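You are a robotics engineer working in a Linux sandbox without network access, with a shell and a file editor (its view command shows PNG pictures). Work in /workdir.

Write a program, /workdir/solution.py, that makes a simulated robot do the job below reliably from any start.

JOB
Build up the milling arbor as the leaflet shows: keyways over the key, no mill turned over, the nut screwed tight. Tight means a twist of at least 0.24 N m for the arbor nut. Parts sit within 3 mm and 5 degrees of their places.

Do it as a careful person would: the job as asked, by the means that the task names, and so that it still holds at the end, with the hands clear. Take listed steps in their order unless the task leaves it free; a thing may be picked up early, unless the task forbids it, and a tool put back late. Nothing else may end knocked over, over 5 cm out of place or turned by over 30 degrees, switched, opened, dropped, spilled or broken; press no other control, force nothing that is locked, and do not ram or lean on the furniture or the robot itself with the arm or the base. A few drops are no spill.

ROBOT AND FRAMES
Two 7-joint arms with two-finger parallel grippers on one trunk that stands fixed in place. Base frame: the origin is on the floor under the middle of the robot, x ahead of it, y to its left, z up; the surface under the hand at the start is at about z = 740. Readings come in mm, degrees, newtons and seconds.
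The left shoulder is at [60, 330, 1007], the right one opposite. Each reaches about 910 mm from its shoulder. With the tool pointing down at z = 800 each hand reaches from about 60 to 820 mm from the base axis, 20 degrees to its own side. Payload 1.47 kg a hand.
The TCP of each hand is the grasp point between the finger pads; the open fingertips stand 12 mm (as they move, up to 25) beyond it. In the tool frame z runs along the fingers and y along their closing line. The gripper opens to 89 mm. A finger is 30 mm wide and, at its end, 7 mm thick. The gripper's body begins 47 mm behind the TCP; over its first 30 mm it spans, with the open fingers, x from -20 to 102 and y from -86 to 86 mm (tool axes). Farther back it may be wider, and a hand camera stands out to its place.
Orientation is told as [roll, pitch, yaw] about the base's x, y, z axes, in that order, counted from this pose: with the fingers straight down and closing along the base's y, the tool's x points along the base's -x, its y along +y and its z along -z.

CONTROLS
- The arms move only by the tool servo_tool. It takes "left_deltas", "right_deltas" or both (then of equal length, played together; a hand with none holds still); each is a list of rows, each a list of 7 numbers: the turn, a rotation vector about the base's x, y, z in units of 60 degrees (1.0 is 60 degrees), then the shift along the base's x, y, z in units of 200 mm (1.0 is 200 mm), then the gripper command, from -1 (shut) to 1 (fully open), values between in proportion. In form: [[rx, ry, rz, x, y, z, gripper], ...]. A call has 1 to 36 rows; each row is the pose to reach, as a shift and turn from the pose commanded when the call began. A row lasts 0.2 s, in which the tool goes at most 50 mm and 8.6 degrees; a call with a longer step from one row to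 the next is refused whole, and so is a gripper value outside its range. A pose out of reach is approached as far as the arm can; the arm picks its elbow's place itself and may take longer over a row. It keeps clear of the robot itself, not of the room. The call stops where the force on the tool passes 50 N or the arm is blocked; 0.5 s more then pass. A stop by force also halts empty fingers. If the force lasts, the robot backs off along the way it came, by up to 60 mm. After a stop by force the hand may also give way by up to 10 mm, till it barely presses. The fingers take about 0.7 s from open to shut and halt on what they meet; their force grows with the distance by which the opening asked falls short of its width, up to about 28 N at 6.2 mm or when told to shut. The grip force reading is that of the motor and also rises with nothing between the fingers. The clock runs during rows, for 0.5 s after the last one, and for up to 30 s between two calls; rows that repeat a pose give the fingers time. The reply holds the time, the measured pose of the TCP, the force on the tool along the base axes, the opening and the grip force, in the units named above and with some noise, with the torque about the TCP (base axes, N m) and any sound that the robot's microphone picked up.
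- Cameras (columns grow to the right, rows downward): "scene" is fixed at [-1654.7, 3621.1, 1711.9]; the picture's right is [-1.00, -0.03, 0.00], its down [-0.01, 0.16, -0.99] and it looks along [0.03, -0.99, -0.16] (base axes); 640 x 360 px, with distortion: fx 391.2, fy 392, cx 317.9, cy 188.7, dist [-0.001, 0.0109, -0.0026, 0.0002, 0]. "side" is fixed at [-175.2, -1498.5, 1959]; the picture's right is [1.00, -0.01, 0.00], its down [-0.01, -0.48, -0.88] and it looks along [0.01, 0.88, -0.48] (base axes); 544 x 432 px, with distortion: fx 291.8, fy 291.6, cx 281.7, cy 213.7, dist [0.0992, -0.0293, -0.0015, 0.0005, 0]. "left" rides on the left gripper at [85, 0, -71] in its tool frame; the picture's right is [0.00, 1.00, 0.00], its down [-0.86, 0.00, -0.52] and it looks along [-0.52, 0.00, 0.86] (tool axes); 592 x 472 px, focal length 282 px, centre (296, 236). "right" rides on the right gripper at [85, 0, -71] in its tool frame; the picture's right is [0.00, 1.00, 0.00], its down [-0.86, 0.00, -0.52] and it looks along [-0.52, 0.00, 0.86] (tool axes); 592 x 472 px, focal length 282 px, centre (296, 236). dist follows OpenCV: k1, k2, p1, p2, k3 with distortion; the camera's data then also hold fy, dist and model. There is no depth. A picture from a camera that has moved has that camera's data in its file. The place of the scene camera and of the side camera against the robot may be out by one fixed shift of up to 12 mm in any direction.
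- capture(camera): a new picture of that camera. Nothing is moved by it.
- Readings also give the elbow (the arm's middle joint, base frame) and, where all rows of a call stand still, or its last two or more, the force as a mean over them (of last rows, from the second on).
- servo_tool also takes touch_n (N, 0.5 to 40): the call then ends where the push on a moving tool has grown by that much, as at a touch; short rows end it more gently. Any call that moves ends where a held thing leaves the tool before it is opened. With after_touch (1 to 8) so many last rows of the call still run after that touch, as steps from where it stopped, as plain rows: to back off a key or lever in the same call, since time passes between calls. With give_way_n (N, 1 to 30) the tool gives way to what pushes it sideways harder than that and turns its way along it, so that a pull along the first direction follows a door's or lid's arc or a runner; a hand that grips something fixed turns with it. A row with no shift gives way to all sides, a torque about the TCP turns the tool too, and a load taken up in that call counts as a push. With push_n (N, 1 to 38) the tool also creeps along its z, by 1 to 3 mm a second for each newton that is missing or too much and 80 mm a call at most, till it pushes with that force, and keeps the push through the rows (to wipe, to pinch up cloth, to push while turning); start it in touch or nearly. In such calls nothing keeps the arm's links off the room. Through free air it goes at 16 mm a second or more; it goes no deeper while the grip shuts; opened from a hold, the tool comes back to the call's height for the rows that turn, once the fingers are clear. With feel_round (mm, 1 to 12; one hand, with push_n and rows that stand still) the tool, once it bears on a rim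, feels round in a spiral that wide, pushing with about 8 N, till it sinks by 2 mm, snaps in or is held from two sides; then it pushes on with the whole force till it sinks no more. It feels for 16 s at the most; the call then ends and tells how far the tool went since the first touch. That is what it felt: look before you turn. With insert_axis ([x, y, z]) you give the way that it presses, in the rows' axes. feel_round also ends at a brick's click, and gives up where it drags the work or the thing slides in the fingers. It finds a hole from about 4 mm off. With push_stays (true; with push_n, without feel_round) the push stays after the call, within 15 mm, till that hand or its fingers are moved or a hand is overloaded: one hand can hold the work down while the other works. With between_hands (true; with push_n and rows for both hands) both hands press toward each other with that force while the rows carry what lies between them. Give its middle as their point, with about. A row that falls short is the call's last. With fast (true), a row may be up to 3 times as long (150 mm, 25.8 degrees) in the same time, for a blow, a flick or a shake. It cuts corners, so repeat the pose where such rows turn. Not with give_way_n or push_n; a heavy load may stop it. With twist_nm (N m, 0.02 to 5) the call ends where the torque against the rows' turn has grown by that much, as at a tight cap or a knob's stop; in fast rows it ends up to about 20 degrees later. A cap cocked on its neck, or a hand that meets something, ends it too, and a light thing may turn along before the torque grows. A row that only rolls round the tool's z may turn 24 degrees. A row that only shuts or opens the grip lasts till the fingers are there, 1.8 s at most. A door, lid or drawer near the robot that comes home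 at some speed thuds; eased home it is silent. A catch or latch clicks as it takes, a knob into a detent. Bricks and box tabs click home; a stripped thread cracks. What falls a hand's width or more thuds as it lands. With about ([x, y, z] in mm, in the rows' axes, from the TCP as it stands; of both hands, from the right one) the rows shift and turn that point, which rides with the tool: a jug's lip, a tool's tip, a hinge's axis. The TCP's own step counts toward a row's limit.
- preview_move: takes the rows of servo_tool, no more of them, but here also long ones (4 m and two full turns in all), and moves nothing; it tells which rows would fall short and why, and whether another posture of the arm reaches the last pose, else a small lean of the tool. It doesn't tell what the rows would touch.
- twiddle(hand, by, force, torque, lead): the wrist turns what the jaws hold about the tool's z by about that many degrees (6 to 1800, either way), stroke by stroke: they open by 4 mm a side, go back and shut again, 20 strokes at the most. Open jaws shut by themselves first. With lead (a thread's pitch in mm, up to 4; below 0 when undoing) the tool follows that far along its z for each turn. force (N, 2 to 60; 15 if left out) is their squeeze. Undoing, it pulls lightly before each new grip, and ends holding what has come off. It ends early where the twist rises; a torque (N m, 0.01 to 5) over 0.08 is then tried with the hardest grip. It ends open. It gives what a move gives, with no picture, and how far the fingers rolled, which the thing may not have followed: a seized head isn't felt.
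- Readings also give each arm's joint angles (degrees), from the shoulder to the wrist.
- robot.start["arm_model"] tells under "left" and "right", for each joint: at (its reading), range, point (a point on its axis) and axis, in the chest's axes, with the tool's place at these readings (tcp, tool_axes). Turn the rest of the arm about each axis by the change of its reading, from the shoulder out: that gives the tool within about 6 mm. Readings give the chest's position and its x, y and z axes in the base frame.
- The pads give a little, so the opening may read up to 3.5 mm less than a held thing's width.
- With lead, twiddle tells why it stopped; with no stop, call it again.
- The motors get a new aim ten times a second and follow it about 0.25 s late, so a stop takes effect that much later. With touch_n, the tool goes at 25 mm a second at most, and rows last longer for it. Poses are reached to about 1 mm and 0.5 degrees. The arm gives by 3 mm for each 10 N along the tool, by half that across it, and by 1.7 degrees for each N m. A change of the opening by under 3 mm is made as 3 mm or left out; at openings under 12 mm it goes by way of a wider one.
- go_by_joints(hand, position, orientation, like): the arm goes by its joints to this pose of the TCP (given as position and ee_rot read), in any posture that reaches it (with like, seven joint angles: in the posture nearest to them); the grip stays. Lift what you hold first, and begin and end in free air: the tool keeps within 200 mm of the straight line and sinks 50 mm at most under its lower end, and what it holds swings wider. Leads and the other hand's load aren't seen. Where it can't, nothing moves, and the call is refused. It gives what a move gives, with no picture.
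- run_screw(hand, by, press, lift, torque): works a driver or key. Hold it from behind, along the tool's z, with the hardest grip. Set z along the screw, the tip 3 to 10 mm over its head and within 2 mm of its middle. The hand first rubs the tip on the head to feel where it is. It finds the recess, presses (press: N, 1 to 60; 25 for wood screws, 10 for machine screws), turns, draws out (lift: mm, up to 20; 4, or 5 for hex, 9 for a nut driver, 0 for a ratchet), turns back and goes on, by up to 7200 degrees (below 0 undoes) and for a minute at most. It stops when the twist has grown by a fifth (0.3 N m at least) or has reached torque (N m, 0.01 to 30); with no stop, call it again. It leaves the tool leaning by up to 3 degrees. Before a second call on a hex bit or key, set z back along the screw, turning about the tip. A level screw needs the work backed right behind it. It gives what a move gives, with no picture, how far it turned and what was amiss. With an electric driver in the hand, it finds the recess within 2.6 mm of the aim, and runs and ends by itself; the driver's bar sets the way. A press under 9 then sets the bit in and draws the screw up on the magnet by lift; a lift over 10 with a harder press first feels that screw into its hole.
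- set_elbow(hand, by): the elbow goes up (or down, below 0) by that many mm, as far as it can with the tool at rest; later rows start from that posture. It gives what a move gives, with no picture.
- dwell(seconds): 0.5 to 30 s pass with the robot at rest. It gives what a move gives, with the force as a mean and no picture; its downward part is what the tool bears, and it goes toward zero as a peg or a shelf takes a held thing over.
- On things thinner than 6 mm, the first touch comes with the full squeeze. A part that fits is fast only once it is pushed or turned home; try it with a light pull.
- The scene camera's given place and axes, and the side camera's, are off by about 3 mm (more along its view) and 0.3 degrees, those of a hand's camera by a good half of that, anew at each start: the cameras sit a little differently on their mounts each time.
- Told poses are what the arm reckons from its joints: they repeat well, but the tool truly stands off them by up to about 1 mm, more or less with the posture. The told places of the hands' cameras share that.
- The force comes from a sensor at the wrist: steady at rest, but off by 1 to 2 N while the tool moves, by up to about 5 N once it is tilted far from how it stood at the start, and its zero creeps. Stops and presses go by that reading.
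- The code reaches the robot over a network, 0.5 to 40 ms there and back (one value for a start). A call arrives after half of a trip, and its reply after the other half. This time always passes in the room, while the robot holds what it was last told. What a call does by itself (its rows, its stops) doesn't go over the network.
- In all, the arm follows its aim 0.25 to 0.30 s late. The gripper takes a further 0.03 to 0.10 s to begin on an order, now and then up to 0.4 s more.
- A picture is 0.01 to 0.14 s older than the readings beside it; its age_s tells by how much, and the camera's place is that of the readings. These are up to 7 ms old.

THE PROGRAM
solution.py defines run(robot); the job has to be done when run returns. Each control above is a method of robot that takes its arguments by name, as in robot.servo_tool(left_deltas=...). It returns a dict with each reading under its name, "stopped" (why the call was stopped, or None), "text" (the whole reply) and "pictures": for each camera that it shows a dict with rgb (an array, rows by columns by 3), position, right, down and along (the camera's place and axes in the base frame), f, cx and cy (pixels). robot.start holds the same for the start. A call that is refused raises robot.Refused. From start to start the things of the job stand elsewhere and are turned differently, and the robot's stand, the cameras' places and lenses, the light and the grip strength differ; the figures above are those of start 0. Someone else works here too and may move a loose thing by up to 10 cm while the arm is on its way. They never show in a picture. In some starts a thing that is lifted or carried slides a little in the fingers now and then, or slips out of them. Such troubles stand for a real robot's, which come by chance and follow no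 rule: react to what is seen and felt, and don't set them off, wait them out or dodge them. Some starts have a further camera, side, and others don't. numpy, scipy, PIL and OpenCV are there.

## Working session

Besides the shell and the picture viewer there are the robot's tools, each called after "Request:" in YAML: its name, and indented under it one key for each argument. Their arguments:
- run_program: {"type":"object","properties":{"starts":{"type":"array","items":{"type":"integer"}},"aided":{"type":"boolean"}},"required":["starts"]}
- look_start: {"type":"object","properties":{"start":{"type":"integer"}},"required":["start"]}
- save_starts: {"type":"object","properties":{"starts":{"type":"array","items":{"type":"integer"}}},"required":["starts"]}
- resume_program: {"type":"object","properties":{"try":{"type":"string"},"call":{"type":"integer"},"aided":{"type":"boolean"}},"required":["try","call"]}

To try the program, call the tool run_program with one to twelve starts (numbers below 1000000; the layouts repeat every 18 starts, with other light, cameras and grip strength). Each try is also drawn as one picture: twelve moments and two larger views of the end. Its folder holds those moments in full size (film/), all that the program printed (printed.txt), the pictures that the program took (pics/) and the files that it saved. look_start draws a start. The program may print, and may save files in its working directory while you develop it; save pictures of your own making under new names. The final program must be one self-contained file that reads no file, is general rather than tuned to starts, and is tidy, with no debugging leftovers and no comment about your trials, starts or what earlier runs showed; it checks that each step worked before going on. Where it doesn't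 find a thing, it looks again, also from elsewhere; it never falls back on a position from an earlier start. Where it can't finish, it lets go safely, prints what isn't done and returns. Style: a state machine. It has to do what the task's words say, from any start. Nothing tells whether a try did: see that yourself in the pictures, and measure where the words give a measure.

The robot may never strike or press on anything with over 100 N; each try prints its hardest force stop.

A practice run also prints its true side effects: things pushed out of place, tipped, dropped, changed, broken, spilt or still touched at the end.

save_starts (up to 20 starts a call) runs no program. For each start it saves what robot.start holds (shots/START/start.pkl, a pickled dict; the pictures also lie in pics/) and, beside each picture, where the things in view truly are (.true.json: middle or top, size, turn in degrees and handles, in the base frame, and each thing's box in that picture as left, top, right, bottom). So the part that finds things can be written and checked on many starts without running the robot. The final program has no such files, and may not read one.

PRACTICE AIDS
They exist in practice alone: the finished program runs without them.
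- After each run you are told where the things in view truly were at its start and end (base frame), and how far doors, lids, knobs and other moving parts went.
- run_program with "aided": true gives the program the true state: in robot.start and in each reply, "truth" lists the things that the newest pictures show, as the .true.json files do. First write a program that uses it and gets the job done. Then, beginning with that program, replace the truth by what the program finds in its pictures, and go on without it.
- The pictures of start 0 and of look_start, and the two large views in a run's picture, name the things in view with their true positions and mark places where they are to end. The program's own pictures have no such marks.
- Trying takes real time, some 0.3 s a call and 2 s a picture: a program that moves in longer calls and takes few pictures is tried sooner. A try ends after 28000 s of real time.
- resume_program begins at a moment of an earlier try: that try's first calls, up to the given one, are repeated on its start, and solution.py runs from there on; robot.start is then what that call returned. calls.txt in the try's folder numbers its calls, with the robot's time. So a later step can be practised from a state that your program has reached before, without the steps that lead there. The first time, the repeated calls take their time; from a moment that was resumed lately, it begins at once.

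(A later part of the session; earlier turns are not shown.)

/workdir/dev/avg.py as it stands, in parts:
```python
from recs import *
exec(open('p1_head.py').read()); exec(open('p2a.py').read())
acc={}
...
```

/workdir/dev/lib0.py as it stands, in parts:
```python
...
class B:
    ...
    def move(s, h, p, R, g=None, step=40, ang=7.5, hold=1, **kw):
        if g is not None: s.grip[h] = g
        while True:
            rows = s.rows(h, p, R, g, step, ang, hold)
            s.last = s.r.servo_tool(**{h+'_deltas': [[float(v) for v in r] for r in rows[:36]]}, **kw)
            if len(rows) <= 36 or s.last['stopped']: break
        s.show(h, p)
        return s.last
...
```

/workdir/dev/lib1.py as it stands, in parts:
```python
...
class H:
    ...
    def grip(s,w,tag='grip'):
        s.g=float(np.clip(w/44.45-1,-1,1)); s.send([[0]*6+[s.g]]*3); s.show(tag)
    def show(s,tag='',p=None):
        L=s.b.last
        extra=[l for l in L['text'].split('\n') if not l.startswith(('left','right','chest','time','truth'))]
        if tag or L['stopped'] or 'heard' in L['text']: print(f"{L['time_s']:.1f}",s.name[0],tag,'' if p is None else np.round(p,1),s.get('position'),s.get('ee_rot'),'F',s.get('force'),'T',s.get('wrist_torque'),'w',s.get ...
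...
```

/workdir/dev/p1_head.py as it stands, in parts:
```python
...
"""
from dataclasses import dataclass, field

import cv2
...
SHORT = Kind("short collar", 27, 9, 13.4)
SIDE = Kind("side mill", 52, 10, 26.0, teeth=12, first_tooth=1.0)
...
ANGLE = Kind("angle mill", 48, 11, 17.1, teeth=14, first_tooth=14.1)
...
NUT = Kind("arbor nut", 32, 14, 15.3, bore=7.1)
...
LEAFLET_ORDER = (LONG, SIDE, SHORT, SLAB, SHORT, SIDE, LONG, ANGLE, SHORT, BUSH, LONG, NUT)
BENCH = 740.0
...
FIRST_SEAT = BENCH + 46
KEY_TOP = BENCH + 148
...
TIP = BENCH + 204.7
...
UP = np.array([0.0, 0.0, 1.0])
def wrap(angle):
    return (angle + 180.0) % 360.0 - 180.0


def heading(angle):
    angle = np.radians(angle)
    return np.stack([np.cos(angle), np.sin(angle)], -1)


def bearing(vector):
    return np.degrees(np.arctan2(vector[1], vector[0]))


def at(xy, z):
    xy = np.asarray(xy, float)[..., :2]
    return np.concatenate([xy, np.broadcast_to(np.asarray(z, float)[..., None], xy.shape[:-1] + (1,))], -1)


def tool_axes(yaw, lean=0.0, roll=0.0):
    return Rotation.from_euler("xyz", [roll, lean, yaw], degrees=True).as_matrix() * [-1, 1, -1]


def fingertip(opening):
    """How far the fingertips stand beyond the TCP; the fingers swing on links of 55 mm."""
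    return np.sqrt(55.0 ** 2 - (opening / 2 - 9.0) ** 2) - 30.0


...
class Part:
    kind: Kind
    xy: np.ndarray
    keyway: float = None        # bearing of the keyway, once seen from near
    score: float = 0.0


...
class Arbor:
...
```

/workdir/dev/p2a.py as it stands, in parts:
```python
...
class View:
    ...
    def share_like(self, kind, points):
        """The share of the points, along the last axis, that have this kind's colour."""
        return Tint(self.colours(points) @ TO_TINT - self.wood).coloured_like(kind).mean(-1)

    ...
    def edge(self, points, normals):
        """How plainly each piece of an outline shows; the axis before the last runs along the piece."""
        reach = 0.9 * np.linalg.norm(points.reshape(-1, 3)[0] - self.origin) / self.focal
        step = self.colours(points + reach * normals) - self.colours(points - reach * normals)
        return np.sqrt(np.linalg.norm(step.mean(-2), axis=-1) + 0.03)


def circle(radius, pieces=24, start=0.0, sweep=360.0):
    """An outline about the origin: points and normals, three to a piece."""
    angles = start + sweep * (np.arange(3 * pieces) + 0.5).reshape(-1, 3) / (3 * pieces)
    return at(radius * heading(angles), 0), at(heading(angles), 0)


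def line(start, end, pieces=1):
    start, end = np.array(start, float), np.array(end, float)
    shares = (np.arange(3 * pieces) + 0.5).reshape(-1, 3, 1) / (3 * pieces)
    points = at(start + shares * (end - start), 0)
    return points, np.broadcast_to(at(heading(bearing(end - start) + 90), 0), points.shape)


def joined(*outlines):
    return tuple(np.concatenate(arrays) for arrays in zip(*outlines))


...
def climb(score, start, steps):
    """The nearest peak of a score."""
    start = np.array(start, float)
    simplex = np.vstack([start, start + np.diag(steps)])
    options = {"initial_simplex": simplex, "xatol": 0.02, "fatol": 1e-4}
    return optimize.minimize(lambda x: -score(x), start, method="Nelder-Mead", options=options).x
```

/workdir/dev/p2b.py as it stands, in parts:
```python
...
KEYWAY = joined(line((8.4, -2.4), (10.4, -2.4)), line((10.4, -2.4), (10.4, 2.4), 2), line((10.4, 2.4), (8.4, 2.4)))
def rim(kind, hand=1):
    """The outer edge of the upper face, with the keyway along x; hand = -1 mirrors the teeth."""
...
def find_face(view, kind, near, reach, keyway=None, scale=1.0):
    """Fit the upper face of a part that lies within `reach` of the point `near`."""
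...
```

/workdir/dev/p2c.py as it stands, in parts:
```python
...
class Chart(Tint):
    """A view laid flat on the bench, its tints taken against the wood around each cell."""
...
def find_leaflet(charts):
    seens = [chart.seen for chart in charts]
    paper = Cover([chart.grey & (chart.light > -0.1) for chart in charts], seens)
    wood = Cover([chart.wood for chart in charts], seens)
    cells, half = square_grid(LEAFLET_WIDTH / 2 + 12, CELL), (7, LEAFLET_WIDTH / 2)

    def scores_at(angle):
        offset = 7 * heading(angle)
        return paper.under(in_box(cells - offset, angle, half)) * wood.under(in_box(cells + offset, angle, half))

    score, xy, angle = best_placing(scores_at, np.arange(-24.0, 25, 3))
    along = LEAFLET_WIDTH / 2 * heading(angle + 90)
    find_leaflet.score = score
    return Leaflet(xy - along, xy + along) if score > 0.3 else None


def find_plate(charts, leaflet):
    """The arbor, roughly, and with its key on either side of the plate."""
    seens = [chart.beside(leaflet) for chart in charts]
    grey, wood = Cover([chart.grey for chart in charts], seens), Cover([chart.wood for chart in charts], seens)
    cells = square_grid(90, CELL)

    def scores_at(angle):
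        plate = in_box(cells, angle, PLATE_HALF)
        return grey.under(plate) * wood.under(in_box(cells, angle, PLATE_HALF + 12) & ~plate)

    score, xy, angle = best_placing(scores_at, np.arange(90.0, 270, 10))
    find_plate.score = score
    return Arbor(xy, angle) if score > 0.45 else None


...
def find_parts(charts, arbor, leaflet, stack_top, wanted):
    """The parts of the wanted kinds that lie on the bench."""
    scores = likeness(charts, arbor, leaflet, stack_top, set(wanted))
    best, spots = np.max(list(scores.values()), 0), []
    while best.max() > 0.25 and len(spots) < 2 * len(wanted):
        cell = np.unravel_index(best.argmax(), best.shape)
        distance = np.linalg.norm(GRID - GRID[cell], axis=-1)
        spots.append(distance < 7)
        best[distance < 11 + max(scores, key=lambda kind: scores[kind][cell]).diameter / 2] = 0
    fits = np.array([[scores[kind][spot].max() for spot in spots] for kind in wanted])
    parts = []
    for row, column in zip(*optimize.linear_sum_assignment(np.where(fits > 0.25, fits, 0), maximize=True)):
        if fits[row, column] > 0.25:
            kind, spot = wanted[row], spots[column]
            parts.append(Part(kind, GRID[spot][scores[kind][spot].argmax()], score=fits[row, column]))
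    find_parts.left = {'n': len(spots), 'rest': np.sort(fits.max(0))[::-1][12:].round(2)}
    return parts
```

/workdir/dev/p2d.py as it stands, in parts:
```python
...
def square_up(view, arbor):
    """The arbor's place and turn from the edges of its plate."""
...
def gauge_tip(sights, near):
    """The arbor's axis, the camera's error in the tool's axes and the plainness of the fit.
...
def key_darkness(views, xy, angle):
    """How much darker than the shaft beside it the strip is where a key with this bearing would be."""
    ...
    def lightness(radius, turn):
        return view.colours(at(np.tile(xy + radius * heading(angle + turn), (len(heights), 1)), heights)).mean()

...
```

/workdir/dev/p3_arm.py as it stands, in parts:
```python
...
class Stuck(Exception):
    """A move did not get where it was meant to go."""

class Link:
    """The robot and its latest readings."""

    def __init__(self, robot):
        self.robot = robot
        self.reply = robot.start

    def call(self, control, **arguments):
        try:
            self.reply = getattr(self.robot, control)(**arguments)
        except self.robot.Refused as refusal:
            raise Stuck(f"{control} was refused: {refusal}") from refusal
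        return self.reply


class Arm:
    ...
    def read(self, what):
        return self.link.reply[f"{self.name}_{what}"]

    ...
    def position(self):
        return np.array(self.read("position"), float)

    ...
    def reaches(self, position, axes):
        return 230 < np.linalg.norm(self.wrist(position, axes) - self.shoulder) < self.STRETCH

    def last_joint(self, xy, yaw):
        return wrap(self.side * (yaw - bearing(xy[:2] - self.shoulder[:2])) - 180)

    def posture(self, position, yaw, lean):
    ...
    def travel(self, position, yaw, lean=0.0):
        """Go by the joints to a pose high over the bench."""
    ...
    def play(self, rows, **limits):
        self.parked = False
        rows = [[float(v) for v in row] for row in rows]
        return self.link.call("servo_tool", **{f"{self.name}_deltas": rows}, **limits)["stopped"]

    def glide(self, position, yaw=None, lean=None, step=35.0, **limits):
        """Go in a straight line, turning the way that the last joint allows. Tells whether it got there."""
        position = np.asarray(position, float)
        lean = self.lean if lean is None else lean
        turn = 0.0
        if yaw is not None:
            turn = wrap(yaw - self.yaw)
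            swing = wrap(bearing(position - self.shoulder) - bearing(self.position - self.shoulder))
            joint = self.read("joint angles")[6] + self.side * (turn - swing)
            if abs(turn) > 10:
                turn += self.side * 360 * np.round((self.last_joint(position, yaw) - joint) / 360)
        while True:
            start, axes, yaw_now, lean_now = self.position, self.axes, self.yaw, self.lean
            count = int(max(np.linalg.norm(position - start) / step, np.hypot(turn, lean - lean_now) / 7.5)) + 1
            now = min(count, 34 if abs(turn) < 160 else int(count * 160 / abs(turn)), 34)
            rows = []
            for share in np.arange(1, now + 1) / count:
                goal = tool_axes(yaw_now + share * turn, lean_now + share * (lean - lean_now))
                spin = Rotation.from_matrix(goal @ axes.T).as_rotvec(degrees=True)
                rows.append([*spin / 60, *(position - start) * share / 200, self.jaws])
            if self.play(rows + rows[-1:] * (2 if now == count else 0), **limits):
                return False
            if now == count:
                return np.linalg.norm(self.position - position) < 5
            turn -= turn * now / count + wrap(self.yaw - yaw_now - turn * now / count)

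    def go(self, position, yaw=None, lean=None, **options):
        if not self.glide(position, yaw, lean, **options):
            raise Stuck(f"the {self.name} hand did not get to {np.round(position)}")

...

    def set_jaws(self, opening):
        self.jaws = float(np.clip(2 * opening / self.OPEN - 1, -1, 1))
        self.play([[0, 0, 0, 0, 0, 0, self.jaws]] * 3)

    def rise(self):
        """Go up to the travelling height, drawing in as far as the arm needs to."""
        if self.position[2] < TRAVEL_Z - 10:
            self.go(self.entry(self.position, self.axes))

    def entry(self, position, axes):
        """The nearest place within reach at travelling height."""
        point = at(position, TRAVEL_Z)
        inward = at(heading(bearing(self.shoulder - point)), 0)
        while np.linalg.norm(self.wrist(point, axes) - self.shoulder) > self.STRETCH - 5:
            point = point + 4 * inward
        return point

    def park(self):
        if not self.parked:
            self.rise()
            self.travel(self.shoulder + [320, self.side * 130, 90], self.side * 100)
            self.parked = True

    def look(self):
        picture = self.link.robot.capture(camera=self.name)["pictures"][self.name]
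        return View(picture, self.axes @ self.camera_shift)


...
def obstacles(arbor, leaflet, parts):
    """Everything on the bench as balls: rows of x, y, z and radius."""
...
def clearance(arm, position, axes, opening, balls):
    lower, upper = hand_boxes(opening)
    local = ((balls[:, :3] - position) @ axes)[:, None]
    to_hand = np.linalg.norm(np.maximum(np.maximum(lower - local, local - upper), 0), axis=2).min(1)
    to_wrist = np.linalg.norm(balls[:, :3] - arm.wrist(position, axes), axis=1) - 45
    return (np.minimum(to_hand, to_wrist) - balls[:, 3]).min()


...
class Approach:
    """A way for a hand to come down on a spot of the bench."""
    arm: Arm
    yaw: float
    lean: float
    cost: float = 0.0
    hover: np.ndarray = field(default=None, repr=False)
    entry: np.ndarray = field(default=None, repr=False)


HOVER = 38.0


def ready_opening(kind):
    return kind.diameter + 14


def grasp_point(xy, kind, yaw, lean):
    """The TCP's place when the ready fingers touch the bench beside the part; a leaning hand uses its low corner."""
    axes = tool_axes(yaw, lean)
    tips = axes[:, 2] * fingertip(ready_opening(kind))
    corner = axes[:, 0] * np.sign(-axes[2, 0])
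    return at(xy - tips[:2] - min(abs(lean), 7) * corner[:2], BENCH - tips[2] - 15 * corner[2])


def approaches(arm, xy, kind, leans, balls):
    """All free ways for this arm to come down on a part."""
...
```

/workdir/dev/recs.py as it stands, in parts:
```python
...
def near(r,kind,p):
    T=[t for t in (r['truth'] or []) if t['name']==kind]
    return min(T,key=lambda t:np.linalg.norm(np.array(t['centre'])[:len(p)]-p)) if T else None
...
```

```bash
cd /workdir/dev && mkdir -p old && cp p*.py shim.py old/ && python - <<'E'
import re
def sub(f,a,b,c=1):
    s=open(f).read(); assert a in s,(f,a); open(f,'w').write(s.replace(a,b) if c==0 else s.replace(a,b,c))
sub('p1_head.py','    score: float = 0.0\n','')
sub('p1_head.py','from dataclasses import dataclass, field\n','import re\nfrom collections import Counter\nfrom dataclasses import dataclass\n')
sub('p2c.py','    find_leaflet.score = score\n','')
sub('p2c.py','    find_plate.score = score\n','')
sub('p2c.py',', score=fits[row, column]','')
s=open('p2c.py').read(); s=re.sub(r"    find_parts.left = .*\n","",s); open('p2c.py','w').write(s)
s=open('p2d.py').read()
s=re.sub(r"    beside = lightness.*\n","    turns = [facing + 25 * np.sign(facing)] if abs(facing) > 15 else [-40, 40]\n    beside = np.mean([lightness(8, turn) for turn in turns])\n",s)
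open('p2d.py','w').write(s)

sub('p3_arm.py','''class Link:''','''class Slipped(Stuck):
    """The held part has left the fingers."""


class Link:''')
sub('p3_arm.py','''        return self.link.call("servo_tool", **{f"{self.name}_deltas": rows}, **limits)["stopped"]
''','''        stopped = self.link.call("servo_tool", **{f"{self.name}_deltas": rows}, **limits)["stopped"]
        if stopped and "left the tool" in stopped:
            raise Slipped(f"the {self.name} hand lost its load")
        return stopped

    def turn_to(self, position, yaw):
        """The turn to this yaw, the way round that the last joint allows."""
        turn = wrap(yaw - self.yaw)
        if abs(turn) > 10:
            swing = wrap(self.outward(position) - self.outward(self.position))
            joint = self.read("joint angles")[6] + self.side * (turn - swing)
            turn += self.side * 360 * np.round((self.last_joint(position, yaw) - joint) / 360)
        return turn
''')
sub('p3_arm.py','''        """Go in a straight line, turning the way that the last joint allows. Tells whether it got there."""''','''        """Go in a straight line. Tells whether it got there."""''')
sub('p3_arm.py','''        turn = 0.0
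        if yaw is not None:
            turn = wrap(yaw - self.yaw)
            swing = wrap(bearing(position - self.shoulder) - bearing(self.position - self.shoulder))
            joint = self.read("joint angles")[6] + self.side * (turn - swing)
            if abs(turn) > 10:
                turn += self.side * 360 * np.round((self.last_joint(position, yaw) - joint) / 360)
''','''        turn = 0.0 if yaw is None else self.turn_to(position, yaw)
''')
sub('p3_arm.py','''now = min(count, 34 if abs(turn) < 160 else int(count * 160 / abs(turn)), 34)''','''now = min(count, 34, int(count * 160 / max(abs(turn), 1)))''')
sub('p3_arm.py','''    def last_joint(self, xy, yaw):
        return wrap(self.side * (yaw - bearing(xy[:2] - self.shoulder[:2])) - 180)
''','''    def outward(self, xy):
        return bearing(xy[:2] - self.shoulder[:2])

    def last_joint(self, xy, yaw):
        return wrap(self.side * (yaw - self.outward(xy)) - 180)
''')
sub('p3_arm.py','''    def set_jaws(self, opening):
        self.jaws = float(np.clip(2 * opening / self.OPEN - 1, -1, 1))
        self.play([[0, 0, 0, 0, 0, 0, self.jaws]] * 3)
''','''    def preset_jaws(self, opening):
        """Have the jaws take this opening during the next move."""
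        self.jaws = float(np.clip(2 * opening / self.OPEN - 1, -1, 1))

    def set_jaws(self, opening):
        self.preset_jaws(opening)
        self.play([[0, 0, 0, 0, 0, 0, self.jaws]] * 3)

    def twiddle(self, by, **options):
        reply = self.link.call("twiddle", hand=self.name, by=by, **options)
        self.preset_jaws(self.opening)
        return reply["text"]
''')
sub('p3_arm.py','inward = at(heading(bearing(self.shoulder - point)), 0)','inward = -at(heading(self.outward(point)), 0)')
sub('p3_arm.py','''    cost: float = 0.0
    hover: np.ndarray = field(default=None, repr=False)
    entry: np.ndarray = field(default=None, repr=False)
''','''    cost: float
    hover: np.ndarray
    entry: np.ndarray

    def resembles(self, other, turn):
        return self.arm is other.arm and self.lean == other.lean and abs(wrap(self.yaw - other.yaw)) <= turn
''')
sub('p3_arm.py','''HOVER = 38.0
''','''HOVER = 38.0
LEANS = np.arange(-28.0, 29, 4)
''')
s=open('p3_arm.py').read().rstrip('\n')+'''


def passable(arm, route, yaw, balls):
    """Whether the hand can follow these points with its load, turning to this yaw on the first leg."""
    turn, start = arm.turn_to(route[0], yaw), arm.position
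    shares = np.linspace(0, 1, int(np.linalg.norm(route[0] - start) / 12 + abs(turn) / 6) + 2)
    poses = [(start + share * (route[0] - start), arm.yaw + share * turn) for share in shares]
    poses += [(point, yaw) for leg in zip(route, route[1:]) for point in np.linspace(*leg, 8)]
    needed = min(clearance(arm, start, arm.axes, arm.opening, balls) - 1, 18)
    for point, yaw_there in poses:
        axes = tool_axes(yaw_there, arm.lean)
        if not arm.reaches(point, axes) or clearance(arm, point, axes, arm.opening, balls) < needed:
            return False
    return True

'''
open('p3_arm.py','w').write(s)
E
cat > p2e.py <<'E'


def threaded_edges(view, kind, arbor, top):
    """Rim and bore of a part on the arbor, turned to the key, without the pieces that the shaft hides."""
    outlines = []
    for outline in (rim(kind), circle(kind.bore, 22, 18, 324)):
        points, normals = turned(outline, arbor.key)
        middles = points[:, 1, :2]
        ray = view.origin[:2] - arbor.xy - middles
        share = np.clip(-(middles * ray).sum(1) / (ray * ray).sum(1), 0, max(TIP - top, 0) / (view.origin[2] - top))
        free = np.linalg.norm(middles + share[:, None] * ray, axis=1) > 8.1
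        outlines.append((points[free], normals[free]))
    return outlines


def skin(kind, facing):
    """Points on the half of a part that faces this way, from the middle of its lower face."""
    ways = heading(facing + np.linspace(-110, 110, 12))
    outer = kind.face * (0.8 if kind.teeth else 0.92)
    rings = [(radius, kind.height) for radius in np.linspace(min(11, outer - 1), outer, 3)]
    rings.append((0.43 * kind.diameter, 0.3 * kind.height))
    return np.concatenate([at(radius * ways, height) for radius, height in rings])


def gap_on_arbor(view, kind, arbor, seat):
    """How far above its seat a part of this kind is, seen from aside; None if it is not on the arbor."""
    facing = bearing(view.origin[:2] - arbor.xy)
    outer, _ = threaded_edges(view, kind, arbor, seat + kind.height)
    middles = at(arbor.xy + np.arange(-1.5, 1.6, 0.5)[:, None] * heading(facing + 90), 0)[:, None, None]

    def seen(gap):
        turns = np.arange(-4, 4.1, 2) if gap < 6 else np.arange(0, 360 / kind.teeth, 2) if kind.teeth else [0]
        outline = max(view.edge(middles + (seat + gap + kind.height) * UP + points, normals).mean(-1).max()
                      for points, normals in (turned(outer, turn) for turn in turns))
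        return outline * (0.25 + view.share_like(kind, at(arbor.xy, seat + gap) + skin(kind, facing)))

    gaps = np.arange(-4, TIP - seat + 1, 0.75)
    scores = np.array([seen(gap) for gap in gaps])
    gap = gaps[scores.argmax()]
    return gap if scores.max() > (0.55 if gap < 4 else 0.68) else None


def keyway_on_arbor(view, kind, arbor, top):
    """The bearing of the topmost part's keyway, seen steeply from the key's side."""
    def seen(outline, x, y, size):
        return view.edge([x, y, top] + size * outline[0], outline[1]).mean()

    edges = joined(*threaded_edges(view, kind, arbor, top))
    place = climb(lambda v: seen(edges, *v) - 20 * (v[2] - 1) ** 2, [*arbor.xy, 1.0], [0.3, 0.3, 0.015])
    angles = arbor.key + np.arange(-40, 40.1, 0.25)
    scores = ndimage.gaussian_filter1d([seen(turned(KEYWAY, angle), *place) for angle in angles], 4)
    return angles[scores.argmax()]
E
cat > p4_job.py <<'E'

# ---------------------------------------------------------------- the job

SURVEY_ROUNDS = (   # x, y, z and yaw of the left hand; the right hand mirrors them
    ((560, 440, 1080, 90), (560, 250, 1080, 90), (560, 60, 1080, 90)),
    ((420, 560, 1080, 90), (400, 140, 1080, 60), (600, 340, 1060, 150), (600, 120, 1060, 30)),
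)
TIP_SEARCH = ((0, 0), (2.5, 0), (-2.5, 0), (0, 2.5), (0, -2.5), (5, 0), (-5, 0))
CLEAR_Z = TIP + 42          # the TCP passes over the arbor at this height
DEEPEST_Z = TIP - 45        # below this the palm meets the arbor's tip
NUT_PITCH = 1.5
NUT_TORQUE = 0.4
NUT_DRAG = 1.5              # the parts above the key turn about this far with the nut


@dataclass
class Hold:
    """A part in the fingers, in the tool's frame."""
    centre: np.ndarray          # of its upper face
    keyway: float               # the keyway's bearing less the hand's yaw
    scale: float = 1.0          # its apparent size


class Job:
    VISITS = 10                 # to any one state for any one part

    def __init__(self, robot):
        self.link = Link(robot)
        self.arms = [Arm(self.link, "left"), Arm(self.link, "right")]
        self.arm = self.arms[0]             # the one at work
        self.builders = []                  # those that reach the arbor
        self.arbor = self.leaflet = None
        self.parts = []                     # on the bench
        self.done = 0                       # parts on the arbor
        self.part = self.way = self.hold = None
        self.failed = []                    # approaches to the next part
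        self.tight = False

    def run(self):
        state, visits = self.survey, Counter()
        while state:
            visits[state, self.done] += 1
            if visits[state, self.done] > self.VISITS:
                state = self.give_up
            try:
                state = state()
            except Stuck as mishap:
                print(f"{self.kind.name}: {mishap}")
                state = self.recover

    # ---- what is known

    @property
    def kind(self):
        return LEAFLET_ORDER[self.done]

    @property
    def seat(self):
        return FIRST_SEAT + sum(kind.height for kind in LEAFLET_ORDER[:self.done])

    @property
    def keyed(self):
        """Whether the key itself sets the turn of the next part."""
        return self.seat < KEY_TOP - 4

    @property
    def keyway_goal(self):
        return self.arbor.key + (0 if self.keyed else NUT_DRAG)

    @property
    def axis(self):
        """The arbor as the working arm finds it."""
        return Arbor(self.arm.arbor_xy, self.arbor.key)

    @property
    def top(self):
        """The middle of the held part's upper face."""
        return self.arm.position + self.arm.axes @ self.hold.centre

    @property
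    def bottom(self):
        return self.top[2] - self.kind.height

    @property
    def gripping(self):
        return -2.5 < self.arm.opening - self.kind.diameter < 1.5

    @property
    def at_arbor(self):
        return self.arm.arbor_xy is not None and np.linalg.norm(self.arm.position[:2] - self.arm.arbor_xy) < 25

    def balls(self, but=None):
        return obstacles(self.arbor, self.leaflet, [part for part in self.parts if part is not but])

    def arbor_yaw(self, arm, keyway):
        """The yaw that puts a keyway, given from the hand's yaw, over the key."""
        return arm.outward(self.arbor.xy) + 180 if self.kind is NUT else self.keyway_goal - keyway

    def direct(self, way, keyway):
        """Whether a part that is taken this way can go on the arbor without a new grip."""
        if way.arm not in self.builders or way.lean:
            return False
        if keyway is None:
            return True
        return abs(way.arm.last_joint(self.arbor.xy, self.arbor_yaw(way.arm, keyway - way.yaw))) < Arm.ROLL_LIMIT

    def ways_to(self, part):
        balls = self.balls(but=part)
        ways = [way for arm in self.builders for way in approaches(arm, part.xy, part.kind, [0], balls)
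                if self.direct(way, part.keyway)]
        return ways or [way for arm in self.arms for way in approaches(arm, part.xy, part.kind, LEANS, balls)]

    def aim(self, bottom):
        """The TCP's place and yaw for the held part to be on the arbor's axis, its lower face at this height."""
        yaw = self.arbor_yaw(self.arm, self.hold.keyway)
        return at(self.axis.xy, bottom + self.kind.height) - tool_axes(yaw) @ self.hold.centre, yaw

    # ---- moves that several states share

    def use(self, arm):
        for other in self.arms:
            if other is not arm:
                other.park()
        self.arm = arm
        return arm

    def transport(self, low_routes, goal, yaw):
        """Take the held part to a goal, low over the bench if one of the routes is free."""
        arm, balls = self.arm, obstacles(self.arbor, self.leaflet, [])
        lean = self.way.lean
        route = next((route for route in low_routes if passable(arm, route, yaw, balls)), None)
        if route is None:
            arm.rise()
            route = [arm.entry(goal, tool_axes(yaw, lean)), goal]
        for point in route:
            arm.go(point, yaw, lean)
        if not self.gripping:
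            raise Slipped(f"the {arm.name} hand lost its load")

    def let_go(self):
        self.hold = None
        self.arm.set_jaws(ready_opening(self.kind))

    def take_on_arbor(self, bottom, keyway=None):
        """Grip the part that is on the arbor with its lower face at this height."""
        arm, kind = self.arm, self.kind
        yaw = arm.outward(self.axis.xy) + 180
        grip_z = bottom + fingertip(kind.diameter) + 2.5
        if grip_z < DEEPEST_Z:
            raise Stuck("it hangs on the shaft, below the fingers' reach")
        arm.preset_jaws(ready_opening(kind))
        arm.go(at(self.axis.xy, CLEAR_Z), yaw, 0)
        arm.shift((grip_z - arm.position[2]) * UP, touch_n=6)
        arm.set_jaws(0)
        if not self.gripping:
            raise Stuck("the fingers did not get it on the arbor")
        self.way = Approach(arm, yaw, 0.0, 0.0, arm.position, arm.position)
        centre = np.array([0, 0, arm.position[2] - bottom - kind.height])
        self.hold = Hold(centre, (self.keyway_goal if keyway is None else keyway) - arm.yaw)

    # ---- states

    def survey(self):
        """Look over the bench, from more places if need be, for the arbor and the parts that are left."""
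        charts, wanted = [], LEAFLET_ORDER[self.done:]
        for stations in SURVEY_ROUNDS:
            for arm in sorted(self.arms, key=lambda arm: arm.parked):
                self.use(arm).rise()
                for x, y, z, yaw in stations:
                    arm.travel(np.array([x, arm.side * y, z], float), arm.side * yaw)
                    charts.append(Chart(arm.look()))
            self.leaflet = find_leaflet(charts) or self.leaflet
            self.arbor = self.arbor or find_plate(charts, self.leaflet)
            if self.arbor:
                self.parts = find_parts(charts, self.arbor, self.leaflet, self.seat, wanted)
                if len(self.parts) == len(wanted):
                    break
        if not any(part.kind is self.kind for part in self.parts):
            return self.survey
        self.builders = self.builders or [arm for arm in self.arms
                                          if arm.reaches(at(self.arbor.xy, CLEAR_Z), tool_axes(0))]
        return self.gauge if any(arm.arbor_xy is None for arm in self.builders) else self.choose

    def gauge(self):
        """Circle the arbor's tip with one hand to learn the axis, the key's side and the camera's error."""
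        arm = self.use(next(arm for arm in self.builders if arm.arbor_xy is None))
        xy = self.arbor.xy
        yaws = arm.outward(xy) + arm.side * np.array([45, 135, 225, 315])
        arm.set_jaws(arm.OPEN)
        arm.travel(arm.entry(xy, tool_axes(0)), yaws[0])
        sights = [(arm.look(), arm.axes)]
        arm.go(at(xy, CLEAR_Z))
        for place, yaw in [*((xy, yaw) for yaw in yaws), (xy + [-20, -75 * arm.side], -90 * arm.side)]:
            arm.go(at(place, TIP + 18), yaw, 0)
            sights.append((arm.look(), arm.axes))
        arm.go(at(arm.position, CLEAR_Z))
        xy, shift, plainness = gauge_tip(sights[1:], xy)
        for view, axes in sights:
            view.origin += axes @ shift
        views = [view for view, _ in sights]
        angle = square_up(views[0], Arbor(xy, self.arbor.key)).key
        darkness = {key: key_darkness(views[1:5], xy, key) for key in (angle, angle + 180)}
        if plainness < 0.45 or np.ptp(list(darkness.values())) < 0.15:
            self.arbor = self.arbor if any(other.arbor_xy is not None for other in self.arms) else None
            raise Stuck("the arbor does not show plainly")
        arm.arbor_xy, arm.camera_shift = xy, shift
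        self.arbor = Arbor(xy, max(darkness, key=darkness.get))
        return self.gauge if any(arm.arbor_xy is None for arm in self.builders) else self.choose

    def choose(self):
        """Pick the next part and the way to come down on it."""
        def cost(option):
            part, way = option
            return (way.cost + 100 * (not self.direct(way, part.keyway)) + np.linalg.norm(part.xy - self.arbor.xy) / 100
                    + 150 * sum(way.resembles(failed, 35) for failed in self.failed))

        options = [(part, way) for part in self.parts if part.kind is self.kind for way in self.ways_to(part)]
        if not options:
            return self.survey
        self.part, self.way = min(options, key=cost)
        return self.inspect

    def inspect(self):
        """Hover over the part and see exactly where it and its keyway are."""
        way, part, kind = self.way, self.part, self.kind
        arm = self.use(way.arm)
        arm.rise()
        arm.travel(way.entry, way.yaw, way.lean)
        arm.preset_jaws(ready_opening(kind))
        arm.go(way.hover, way.yaw, way.lean)
        view = arm.look()
        face = find_face(view, kind, at(part.xy, BENCH + kind.height), 12)
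        blue = view.share_like(SHORT, at(face.xy, BENCH) + skin(kind, arm.yaw + 180)) > 0.4
        if face.plainness < 0.55 or blue != (kind is SHORT):
            print(f"{kind.name}: it is not where it was seen")
            self.failed.append(way)
            return self.survey
        part.xy, part.keyway = face.xy, face.keyway
        return self.grasp if any(way.resembles(other, 0) for other in self.ways_to(part)) else self.choose

    def grasp(self):
        """Feel for the bench beside the part, grip it low and see how it sits in the fingers."""
        arm, way, kind = self.arm, self.way, self.kind
        self.failed.append(way)
        point = grasp_point(self.part.xy, kind, way.yaw, way.lean)
        arm.go(point + 24 * UP, way.yaw, way.lean)
        for touch in (2, 3):
            arm.shift(point - 3 * UP - arm.position, touch_n=touch)
            if arm.position[2] < point[2] + 2.5:
                break
        else:
            raise Stuck("the fingers met something above the bench")
        growth = fingertip(kind.diameter) - fingertip(ready_opening(kind))
        arm.shift((growth + (0 if kind is ANGLE else 0.8)) * UP)
        arm.set_jaws(0)
        if not self.gripping:
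            raise Stuck("the fingers did not get it")
        top = at(self.part.xy, BENCH + kind.height)
        face = find_face(arm.look(), kind, top, 6)
        centre = (at(face.xy, top[2]) - arm.position) @ arm.axes
        if face.plainness < 0.5 or abs(centre[1]) > 6:
            raise Stuck("it does not show plainly in the fingers")
        self.failed.pop()
        self.parts = [part for part in self.parts if part is not self.part]
        self.hold = Hold(centre * [1, 0, 1], face.keyway - arm.yaw, face.scale)
        arm.go(arm.position + HOVER * UP, way.yaw, way.lean, step=15)
        return self.carry if self.direct(way, face.keyway) else self.ferry

    def ferry(self):
        """Set the held part down on a free spot, from where it can be gripped anew for the arbor."""
        arm, kind, balls = self.arm, self.kind, self.balls()
        spots = np.array([[x, y] for x in np.arange(380.0, 640, 30) for y in np.arange(-390.0, 400, 30)])
        for spot in sorted(spots, key=lambda spot: np.linalg.norm(spot - arm.position[:2])):
            room = (np.linalg.norm(balls[:, :2] - spot, axis=1) - balls[:, 3]).min() - kind.diameter / 2
            if room < 45 or all(np.linalg.norm(spot - other.shoulder[:2]) > 640 for other in self.builders):
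                continue
            ways = list(approaches(arm, spot, kind, [self.way.lean], balls))
            if ways:
                break
        else:
            raise Stuck("there is no free spot on the bench")
        way = min(ways, key=lambda way: way.cost + abs(arm.turn_to(way.hover, way.yaw)) / 10)
        self.transport([[way.hover]] if self.bottom < BENCH + 2 * HOVER else [], way.hover, way.yaw)
        arm.shift((BENCH - 6 - self.bottom) * UP, touch_n=3)
        if self.bottom > BENCH + 7:
            self.parts.append(Part(SIDE if kind is NUT else NUT, spot))
            raise Stuck("the spot on the bench is not free")
        self.parts.append(Part(kind, self.top[:2], arm.yaw + self.hold.keyway))
        self.let_go()
        arm.go(way.hover)
        return self.choose

    def carry(self):
        """Bring the part over the arbor's tip and see whether it has slid in the fingers."""
        arm, hold = self.arm, self.hold
        over, yaw = self.aim(TIP + 10)
        here = arm.position
        spots = [here[:2], *(self.arbor.xy + radius * heading(angle)
                             for radius in (110, 140, 170) for angle in range(0, 360, 15))]

        def cost(spot):
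            gap = min((np.linalg.norm(spot - part.xy) for part in self.parts), default=np.inf)
            return np.linalg.norm(spot - self.arbor.xy) + 0.4 * np.linalg.norm(spot - here[:2]) + 2 * max(70 - gap, 0)

        routes = [[at(spot, here[2]), at(spot, over[2] + 4)] for spot in sorted(spots, key=cost)]
        self.transport(routes, over, yaw)
        arm.go(over, yaw, 0)
        face = find_face(arm.look(), self.kind, self.top, 6, arm.yaw + hold.keyway, hold.scale)
        along, across, _ = (at(face.xy, self.top[2]) - self.top) @ arm.axes
        turn = wrap(face.keyway - arm.yaw - hold.keyway)
        if face.plainness < 0.4 or not -2.5 < along < 6 or abs(across) > 2:
            raise Stuck("it has shifted in the fingers")
        if along > 1.7:     # the slanting camera shows a slide down the fingers as a shift toward it
            hold.centre[2] += along
        hold.keyway += turn if along > 1.7 else turn / 2
        return self.start_nut if self.kind is NUT else self.find_tip

    def find_tip(self):
        """Feel for the place where the bore takes the arbor's tip."""
        centre = self.hold.centre
        for offset in TIP_SEARCH:
            self.hold.centre = centre + [*offset, 0]
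            self.arm.go(*self.aim(TIP + 6), 0)
            self.arm.shift((TIP - 9 - self.bottom) * UP, touch_n=4)
            if self.bottom < TIP - 5:
                return self.thread
            self.arm.shift(6 * UP)
        raise Stuck("it does not go over the arbor's tip")

    def thread(self):
        """Lower the part past the shoulder until it lies on the stack or the key has it, and let go."""
        arm = self.arm
        goal = max(self.seat - 4, self.bottom - (arm.position[2] - DEEPEST_Z))
        twists = iter([4, -8, 12, -16, 20, -24])
        for _ in range(10):
            arm.shift((goal - self.bottom) * UP, touch_n=11)
            if self.bottom < max(goal, self.seat) + 5:
                self.let_go()
                arm.go(at(arm.position, CLEAR_Z))
                return self.check
            if abs(self.bottom - KEY_TOP) < 5:
                arm.shift(UP, turn=next(twists, 0))
            else:
                arm.shift(at(arm.force / 3, 0.5))
        raise Stuck("it does not go down the arbor")

    def check(self):
        """See from aside whether the part is on its seat."""
        arm, axis = self.arm, self.axis
        yaw = arm.outward(axis.xy) + arm.side * 35
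        arm.preset_jaws(arm.OPEN)
        arm.go(at(axis.xy - 40 * heading(yaw), CLEAR_Z), yaw, 0)
        gap = gap_on_arbor(arm.look(), self.kind, axis, self.seat)
        if gap is None:
            print(f"{self.kind.name}: it is not on the arbor")
            return self.survey
        if self.kind is NUT:
            if gap < 3 and self.tight:
                return self.finish
            self.take_on_arbor(self.seat + gap)
            return self.screw
        if gap >= 4:
            self.take_on_arbor(self.seat + gap)
            raise Stuck("it has not reached its seat")
        return self.advance if self.keyed else self.align

    def align(self):
        """See from above whether a keyway that the key does not reach is in line with it; if not, turn it."""
        arm, axis = self.arm, self.axis
        keyways = []
        for yaw in axis.key + arm.side * np.array([-90, 90]):
            place = axis.xy + 15 * heading(axis.key) + 85 * heading(yaw)
            if arm.reaches(at(place, CLEAR_Z), tool_axes(yaw)):
                arm.go(at(place, CLEAR_Z), yaw, 0)
                arm.go(at(place, TIP - 20))
                keyways.append(keyway_on_arbor(arm.look(), self.kind, axis, self.seat + self.kind.height))
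                arm.go(at(place, CLEAR_Z))
        keyway = np.mean(keyways)
        if abs(keyway - self.keyway_goal) < 2.5:
            return self.advance
        self.take_on_arbor(self.seat, keyway)
        arm.shift(3 * UP)
        arm.shift(np.zeros(3), turn=self.keyway_goal - keyway)
        return self.thread

    def advance(self):
        self.done += 1
        self.failed = []
        return self.choose

    def start_nut(self):
        """Set the nut on the thread."""
        self.arm.go(*self.aim(TIP + 6), 0)
        self.arm.shift(-14 * UP, step=1.5, touch_n=4)
        if abs(self.bottom - TIP + 1) > 6:
            raise Stuck("it does not meet the thread")
        return self.screw

    def screw(self):
        """Run the nut down until the twist is up."""
        arm, yaw = self.arm, self.arm.yaw
        self.hold, self.tight = None, False
        for by in (540, 900, 1200):
            text = arm.twiddle(by, force=15, torque=NUT_TORQUE, lead=NUT_PITCH)
            twist = re.search(r"at about ([\d.]+) N m", text)
            self.tight = float(twist[1]) >= 0.3 if twist else "rose to the torque" in text
            if self.tight:
                break
            arm.go(at(self.axis.xy, arm.position[2]), yaw, 0)
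        self.let_go()
        arm.go(at(arm.position, CLEAR_Z))
        return self.check

    def recover(self):
        """Get the hand free after a mishap and take up the job again from what is seen."""
        arm, at_arbor = self.arm, self.at_arbor
        if not (self.hold and self.gripping):
            self.hold = None
            arm.set_jaws(max(arm.opening, ready_opening(self.kind)))
        height = CLEAR_Z if at_arbor else BENCH + 25 + HOVER
        if arm.position[2] < height:
            arm.glide(at(arm.position, height), step=10)
        if self.hold:
            return self.ferry
        return self.check if at_arbor else self.survey

    def finish(self):
        self.clear_hands()
        print("The arbor is built up and its nut is tight.")

    def give_up(self):
        try:
            if self.hold and self.recover() == self.ferry:
                self.ferry()
        except Stuck as mishap:
            print(mishap)
        self.clear_hands()
        print("Not done:", ", ".join(kind.name for kind in LEAFLET_ORDER[self.done:]))

    def clear_hands(self):
        try:
            self.arm.park()
        except Stuck as mishap:
            print(mishap)


def run(robot):
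    Job(robot).run()
E
cat > shim.py <<'E'


# ---- development recorder
import pickle, time, functools
np.set_printoptions(precision=2, suppress=True, linewidth=250, legacy='1.25')
_LOG = open('log.txt', 'w'); _REC = []; _STATE = {'truth': [], 'start': None, 'state': None, 'job': None}
def log(*a): print(*a, file=_LOG, flush=True)
def _near(name, p):
    T = [t for t in (_STATE['truth'] or []) if t['name'] == name]
    if not T: return None
    t = min(T, key=lambda t: np.linalg.norm(np.array(t['centre']) - p))
    return t['centre'], 'kw', wrap(t['yaw'] - 90), 'tilt', t.get('tilt')
class Recorder:
    def __init__(s, robot):
        s._r = robot; s.start = robot.start; s.Refused = robot.Refused; s.last = robot.start; s.n = 0
        _STATE['start'] = robot.start.get('truth'); _STATE['truth'] = robot.start.get('truth')
    def __getattr__(s, name):
        def f(**kw):
            s.n += 1
            try: r = getattr(s._r, name)(**kw)
            except s.Refused as e:
                log(s.n, name, 'REFUSED', e); raise
            if name == 'capture':
                h = kw['camera']; _STATE['truth'] = r.get('truth'); J = _STATE['job']
                p = dict(r['pictures'][h]); p['rgb'] = cv2.imencode('.png', p['rgb'])[1]
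                _REC.append({'n': s.n, 'hand': h, 'pic': p, 'truth': r.get('truth'), 'tag': _STATE.get('state'), 'done': J.done, 'shift': J.arm.camera_shift.copy(), 'axis': J.arm.arbor_xy, 'key': J.arbor and J.arbor.key,
                             'hold': J.hold and (J.hold.centre.copy(), J.hold.keyway, J.hold.scale), 'part': J.part and J.part.xy.copy(), 'read': {k: v for k, v in s.last.items() if k.startswith(h)}})
                log(s.n, 'capture', h, len(_REC) - 1)
                return r
            s.last = r
            h = kw.get('hand') or ('left' if 'left_deltas' in kw else 'right')
            extra = [l for l in r['text'].split('\n') if not l.startswith(('left', 'right', 'chest', 'time', 'truth'))]
            opts = {k: v for k, v in kw.items() if not k.endswith('deltas') and k not in ('hand', 'like', 'position', 'orientation')}
            log(s.n, f"{r['time_s']:.1f}", name[:5], h[0], opts or '', r[h + '_position'], r[h + '_ee_rot'], 'F', r[h + '_force'], 'w', r[h + '_gripper_width'], 'q', [int(v) for v in r[h + '_joint angles']], [e.replace('the force on the tool changed by as much as was asked; the commanded pose now lies on the row\'s line, as far along as the tool got', 'TOUCH') for e in extra] or '')
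            return r
        return f
def _wrap_state(name):
    g = getattr(Job, name)
    @functools.wraps(g)
    def f(self, *a):
        _STATE['state'] = name; _STATE['job'] = self
        log('STATE', name, self.done, self.kind.name, ('bottom %.1f' % self.bottom, self.hold.centre, '%.1f' % self.hold.keyway) if self.hold else '')
        try: r = g(self, *a)
        except Stuck as e:
            log('MISHAP', name, self.kind.name, e, self.arm.position, ('bottom %.1f' % self.bottom) if self.hold else ''); raise
        if name == 'survey': log('= parts', self.arbor, self.leaflet, [(p.kind.name[:5], *p.xy.round()) for p in self.parts])
        if name == 'choose' and self.way: log('= way', self.part.xy, self.part.keyway, self.arm.name, self.way.arm.name, self.way.yaw, self.way.lean, '%.1f' % self.way.cost)
        return r
    setattr(Job, name, f)
for _n in [n for n in list(vars(Job))[list(vars(Job)).index('survey'):] if callable(getattr(Job, n)) and not n.startswith('_')]: _wrap_state(_n)
def _wrap_fn(name, show):
    g = globals()[name]
    def f(*a, **k):
        r = g(*a, **k); log('=', name, _STATE['state'], *show(r, *a)); return r
    globals()[name] = f
_wrap_fn('find_face', lambda r, v, k, near, *a: (k.name, r.xy, 'sc %.3f kw %.1f pl %.2f lead %.2f' % (r.scale, r.keyway, r.plainness, r.lead), 'off', r.xy - near[:2], 'TRUE', _near(k.name, near)))
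_wrap_fn('gauge_tip', lambda r, *a: r)
_wrap_fn('square_up', lambda r, *a: (r,))
_wrap_fn('key_darkness', lambda r, *a: ('%.2f' % r,))
_wrap_fn('gap_on_arbor', lambda r, v, k, ar, seat: (k.name, r, 'TRUE', _near(k.name, at(ar.xy, seat + k.height / 2))))
_wrap_fn('keyway_on_arbor', lambda r, v, k, ar, top: (k.name, '%.2f' % r, 'TRUE', _near(k.name, at(ar.xy, top - k.height / 2))))
def run(robot):
    t0 = time.process_time()
    try: Job(Recorder(robot)).run()
    except Exception as e:
        import traceback; log(traceback.format_exc()); print('EXC', repr(e)[:200])
    finally:
        pickle.dump(_REC, open('rec.pkl', 'wb')); log('cpu', time.process_time() - t0)
E
cat > build.sh <<'E'
#!/bin/sh
cd /workdir/dev
cat p1_head.py p2a.py p2b.py p2c.py p2d.py p2e.py p3_arm.py p4_job.py > final.py
if [ "$1" = final ]; then cp final.py ../solution.py; else cat final.py shim.py $2 > ../solution.py; fi
python -m pyflakes final.py 2>/dev/null; python -m py_compile ../solution.py; wc -l final.py; awk 'length>120{print FILENAME": "FNR" long"}' final.py
E
chmod +x build.sh; ./build.sh dev; df -h /workdir | tail -1; du -sh /workdir/runs
```

```text
1269 final.py
/dev/vda        252G  2.3G   79G   3% /
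873M	/workdir/runs
```

Request:
run_program:
  starts: [30,31]
  aided: true

```text
start 30: the program ran to its end; ended at 908 s after 442 calls; force stops 0; side effects: none; picture: runs/011_start30/film.png
truly, at the start (base frame, mm): long collar middle [654.0, 338.0, 748.0], turned -99.0 degrees; side mill middle [555.0, 66.0, 745.0], turned 17.0 degrees; short collar middle [713.0, 228.0, 744.0], turned -14.0 degrees; slab mill middle [709.0, -7.0, 750.0], turned 151.0 degrees; short collar middle [709.0, 311.0, 744.0], turned -177.0 degrees; side mill middle [505.0, -216.0, 745.0], turned 178.0 degrees; long collar middle [499.0, 255.0, 748.0], turned 11.0 degrees; angle mill middle [561.0, -121.0, 745.0], turned -16.0 degrees; short collar middle [478.0, 365.0, 744.0], turned -143.0 degrees; running bush middle [691.0, -243.0, 751.0], turned 69.0 degrees; long collar middle [679.0, 415.0, 748.0], turned -142.0 degrees; arbor nut middle [607.0, 255.0, 747.0], turned -99.0 degrees
truly, at the end (base frame, mm): side mill middle [640.0, 100.0, 855.0], turned -89.0 degrees; slab mill middle [640.0, 100.0, 831.0], turned -88.0 degrees; side mill middle [640.0, 100.0, 807.0], turned -91.0 degrees; angle mill middle [640.0, 100.0, 881.0], turned -90.0 degrees; short collar middle [640.0, 100.0, 891.0], turned -91.0 degrees; running bush middle [640.0, 100.0, 907.0], turned -89.0 degrees; long collar middle [640.0, 100.0, 926.0], turned -91.0 degrees; arbor nut middle [640.0, 100.0, 941.0], turned -14.0 degrees; cover nut middle [620.0, -580.0, 747.0], turned 90.0 degrees
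slab mill: the left hand lost its load
long collar: the left hand lost its load
running bush: the left hand lost its load
The arbor is built up and its nut is tight.

start 31: the program ran to its end; ended at 785 s after 365 calls; force stops 0; side effects: none; picture: runs/011_start31/film.png
truly, at the start (base frame, mm): long collar middle [417.0, 57.0, 748.0], turned -11.0 degrees; side mill middle [483.0, -52.0, 745.0], turned -145.0 degrees; short collar middle [634.0, 313.0, 744.0], turned 46.0 degrees; slab mill middle [477.0, 171.0, 750.0], turned -156.0 degrees; short collar middle [488.0, 246.0, 744.0], turned 70.0 degrees; side mill middle [686.0, -167.0, 745.0], turned -155.0 degrees; long collar middle [674.0, 122.0, 748.0], turned -10.0 degrees; angle mill middle [620.0, -86.0, 745.0], turned -173.0 degrees; short collar middle [444.0, 508.0, 744.0], turned 93.0 degrees; running bush middle [522.0, 87.0, 751.0], turned -158.0 degrees; long collar middle [591.0, 483.0, 748.0], turned 70.0 degrees; arbor nut middle [565.0, 394.0, 747.0], turned -6.0 degrees
truly, at the end (base frame, mm): side mill middle [590.0, 150.0, 807.0], turned -91.0 degrees; slab mill middle [590.0, 150.0, 831.0], turned -92.0 degrees; side mill middle [590.0, 150.0, 855.0], turned -91.0 degrees; long collar middle [590.0, 150.0, 926.0], turned -92.0 degrees; angle mill middle [590.0, 150.0, 881.0], turned -91.0 degrees; short collar middle [590.0, 150.0, 891.0], turned -91.0 degrees; running bush middle [590.0, 150.0, 907.0], turned -90.0 degrees; arbor nut middle [590.0, 150.0, 941.0], turned 81.0 degrees; cover nut middle [570.0, -530.0, 747.0], turned 90.0 degrees; wear plate middle [560.0, -660.0, 759.0], turned -90.0 degrees; cover nut middle [640.0, -530.0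, 747.0], turned 90.0 degrees; plate rest middle [560.0, -660.0, 748.0], turned -90.0 degrees
The arbor is built up and its nut is tight.
```

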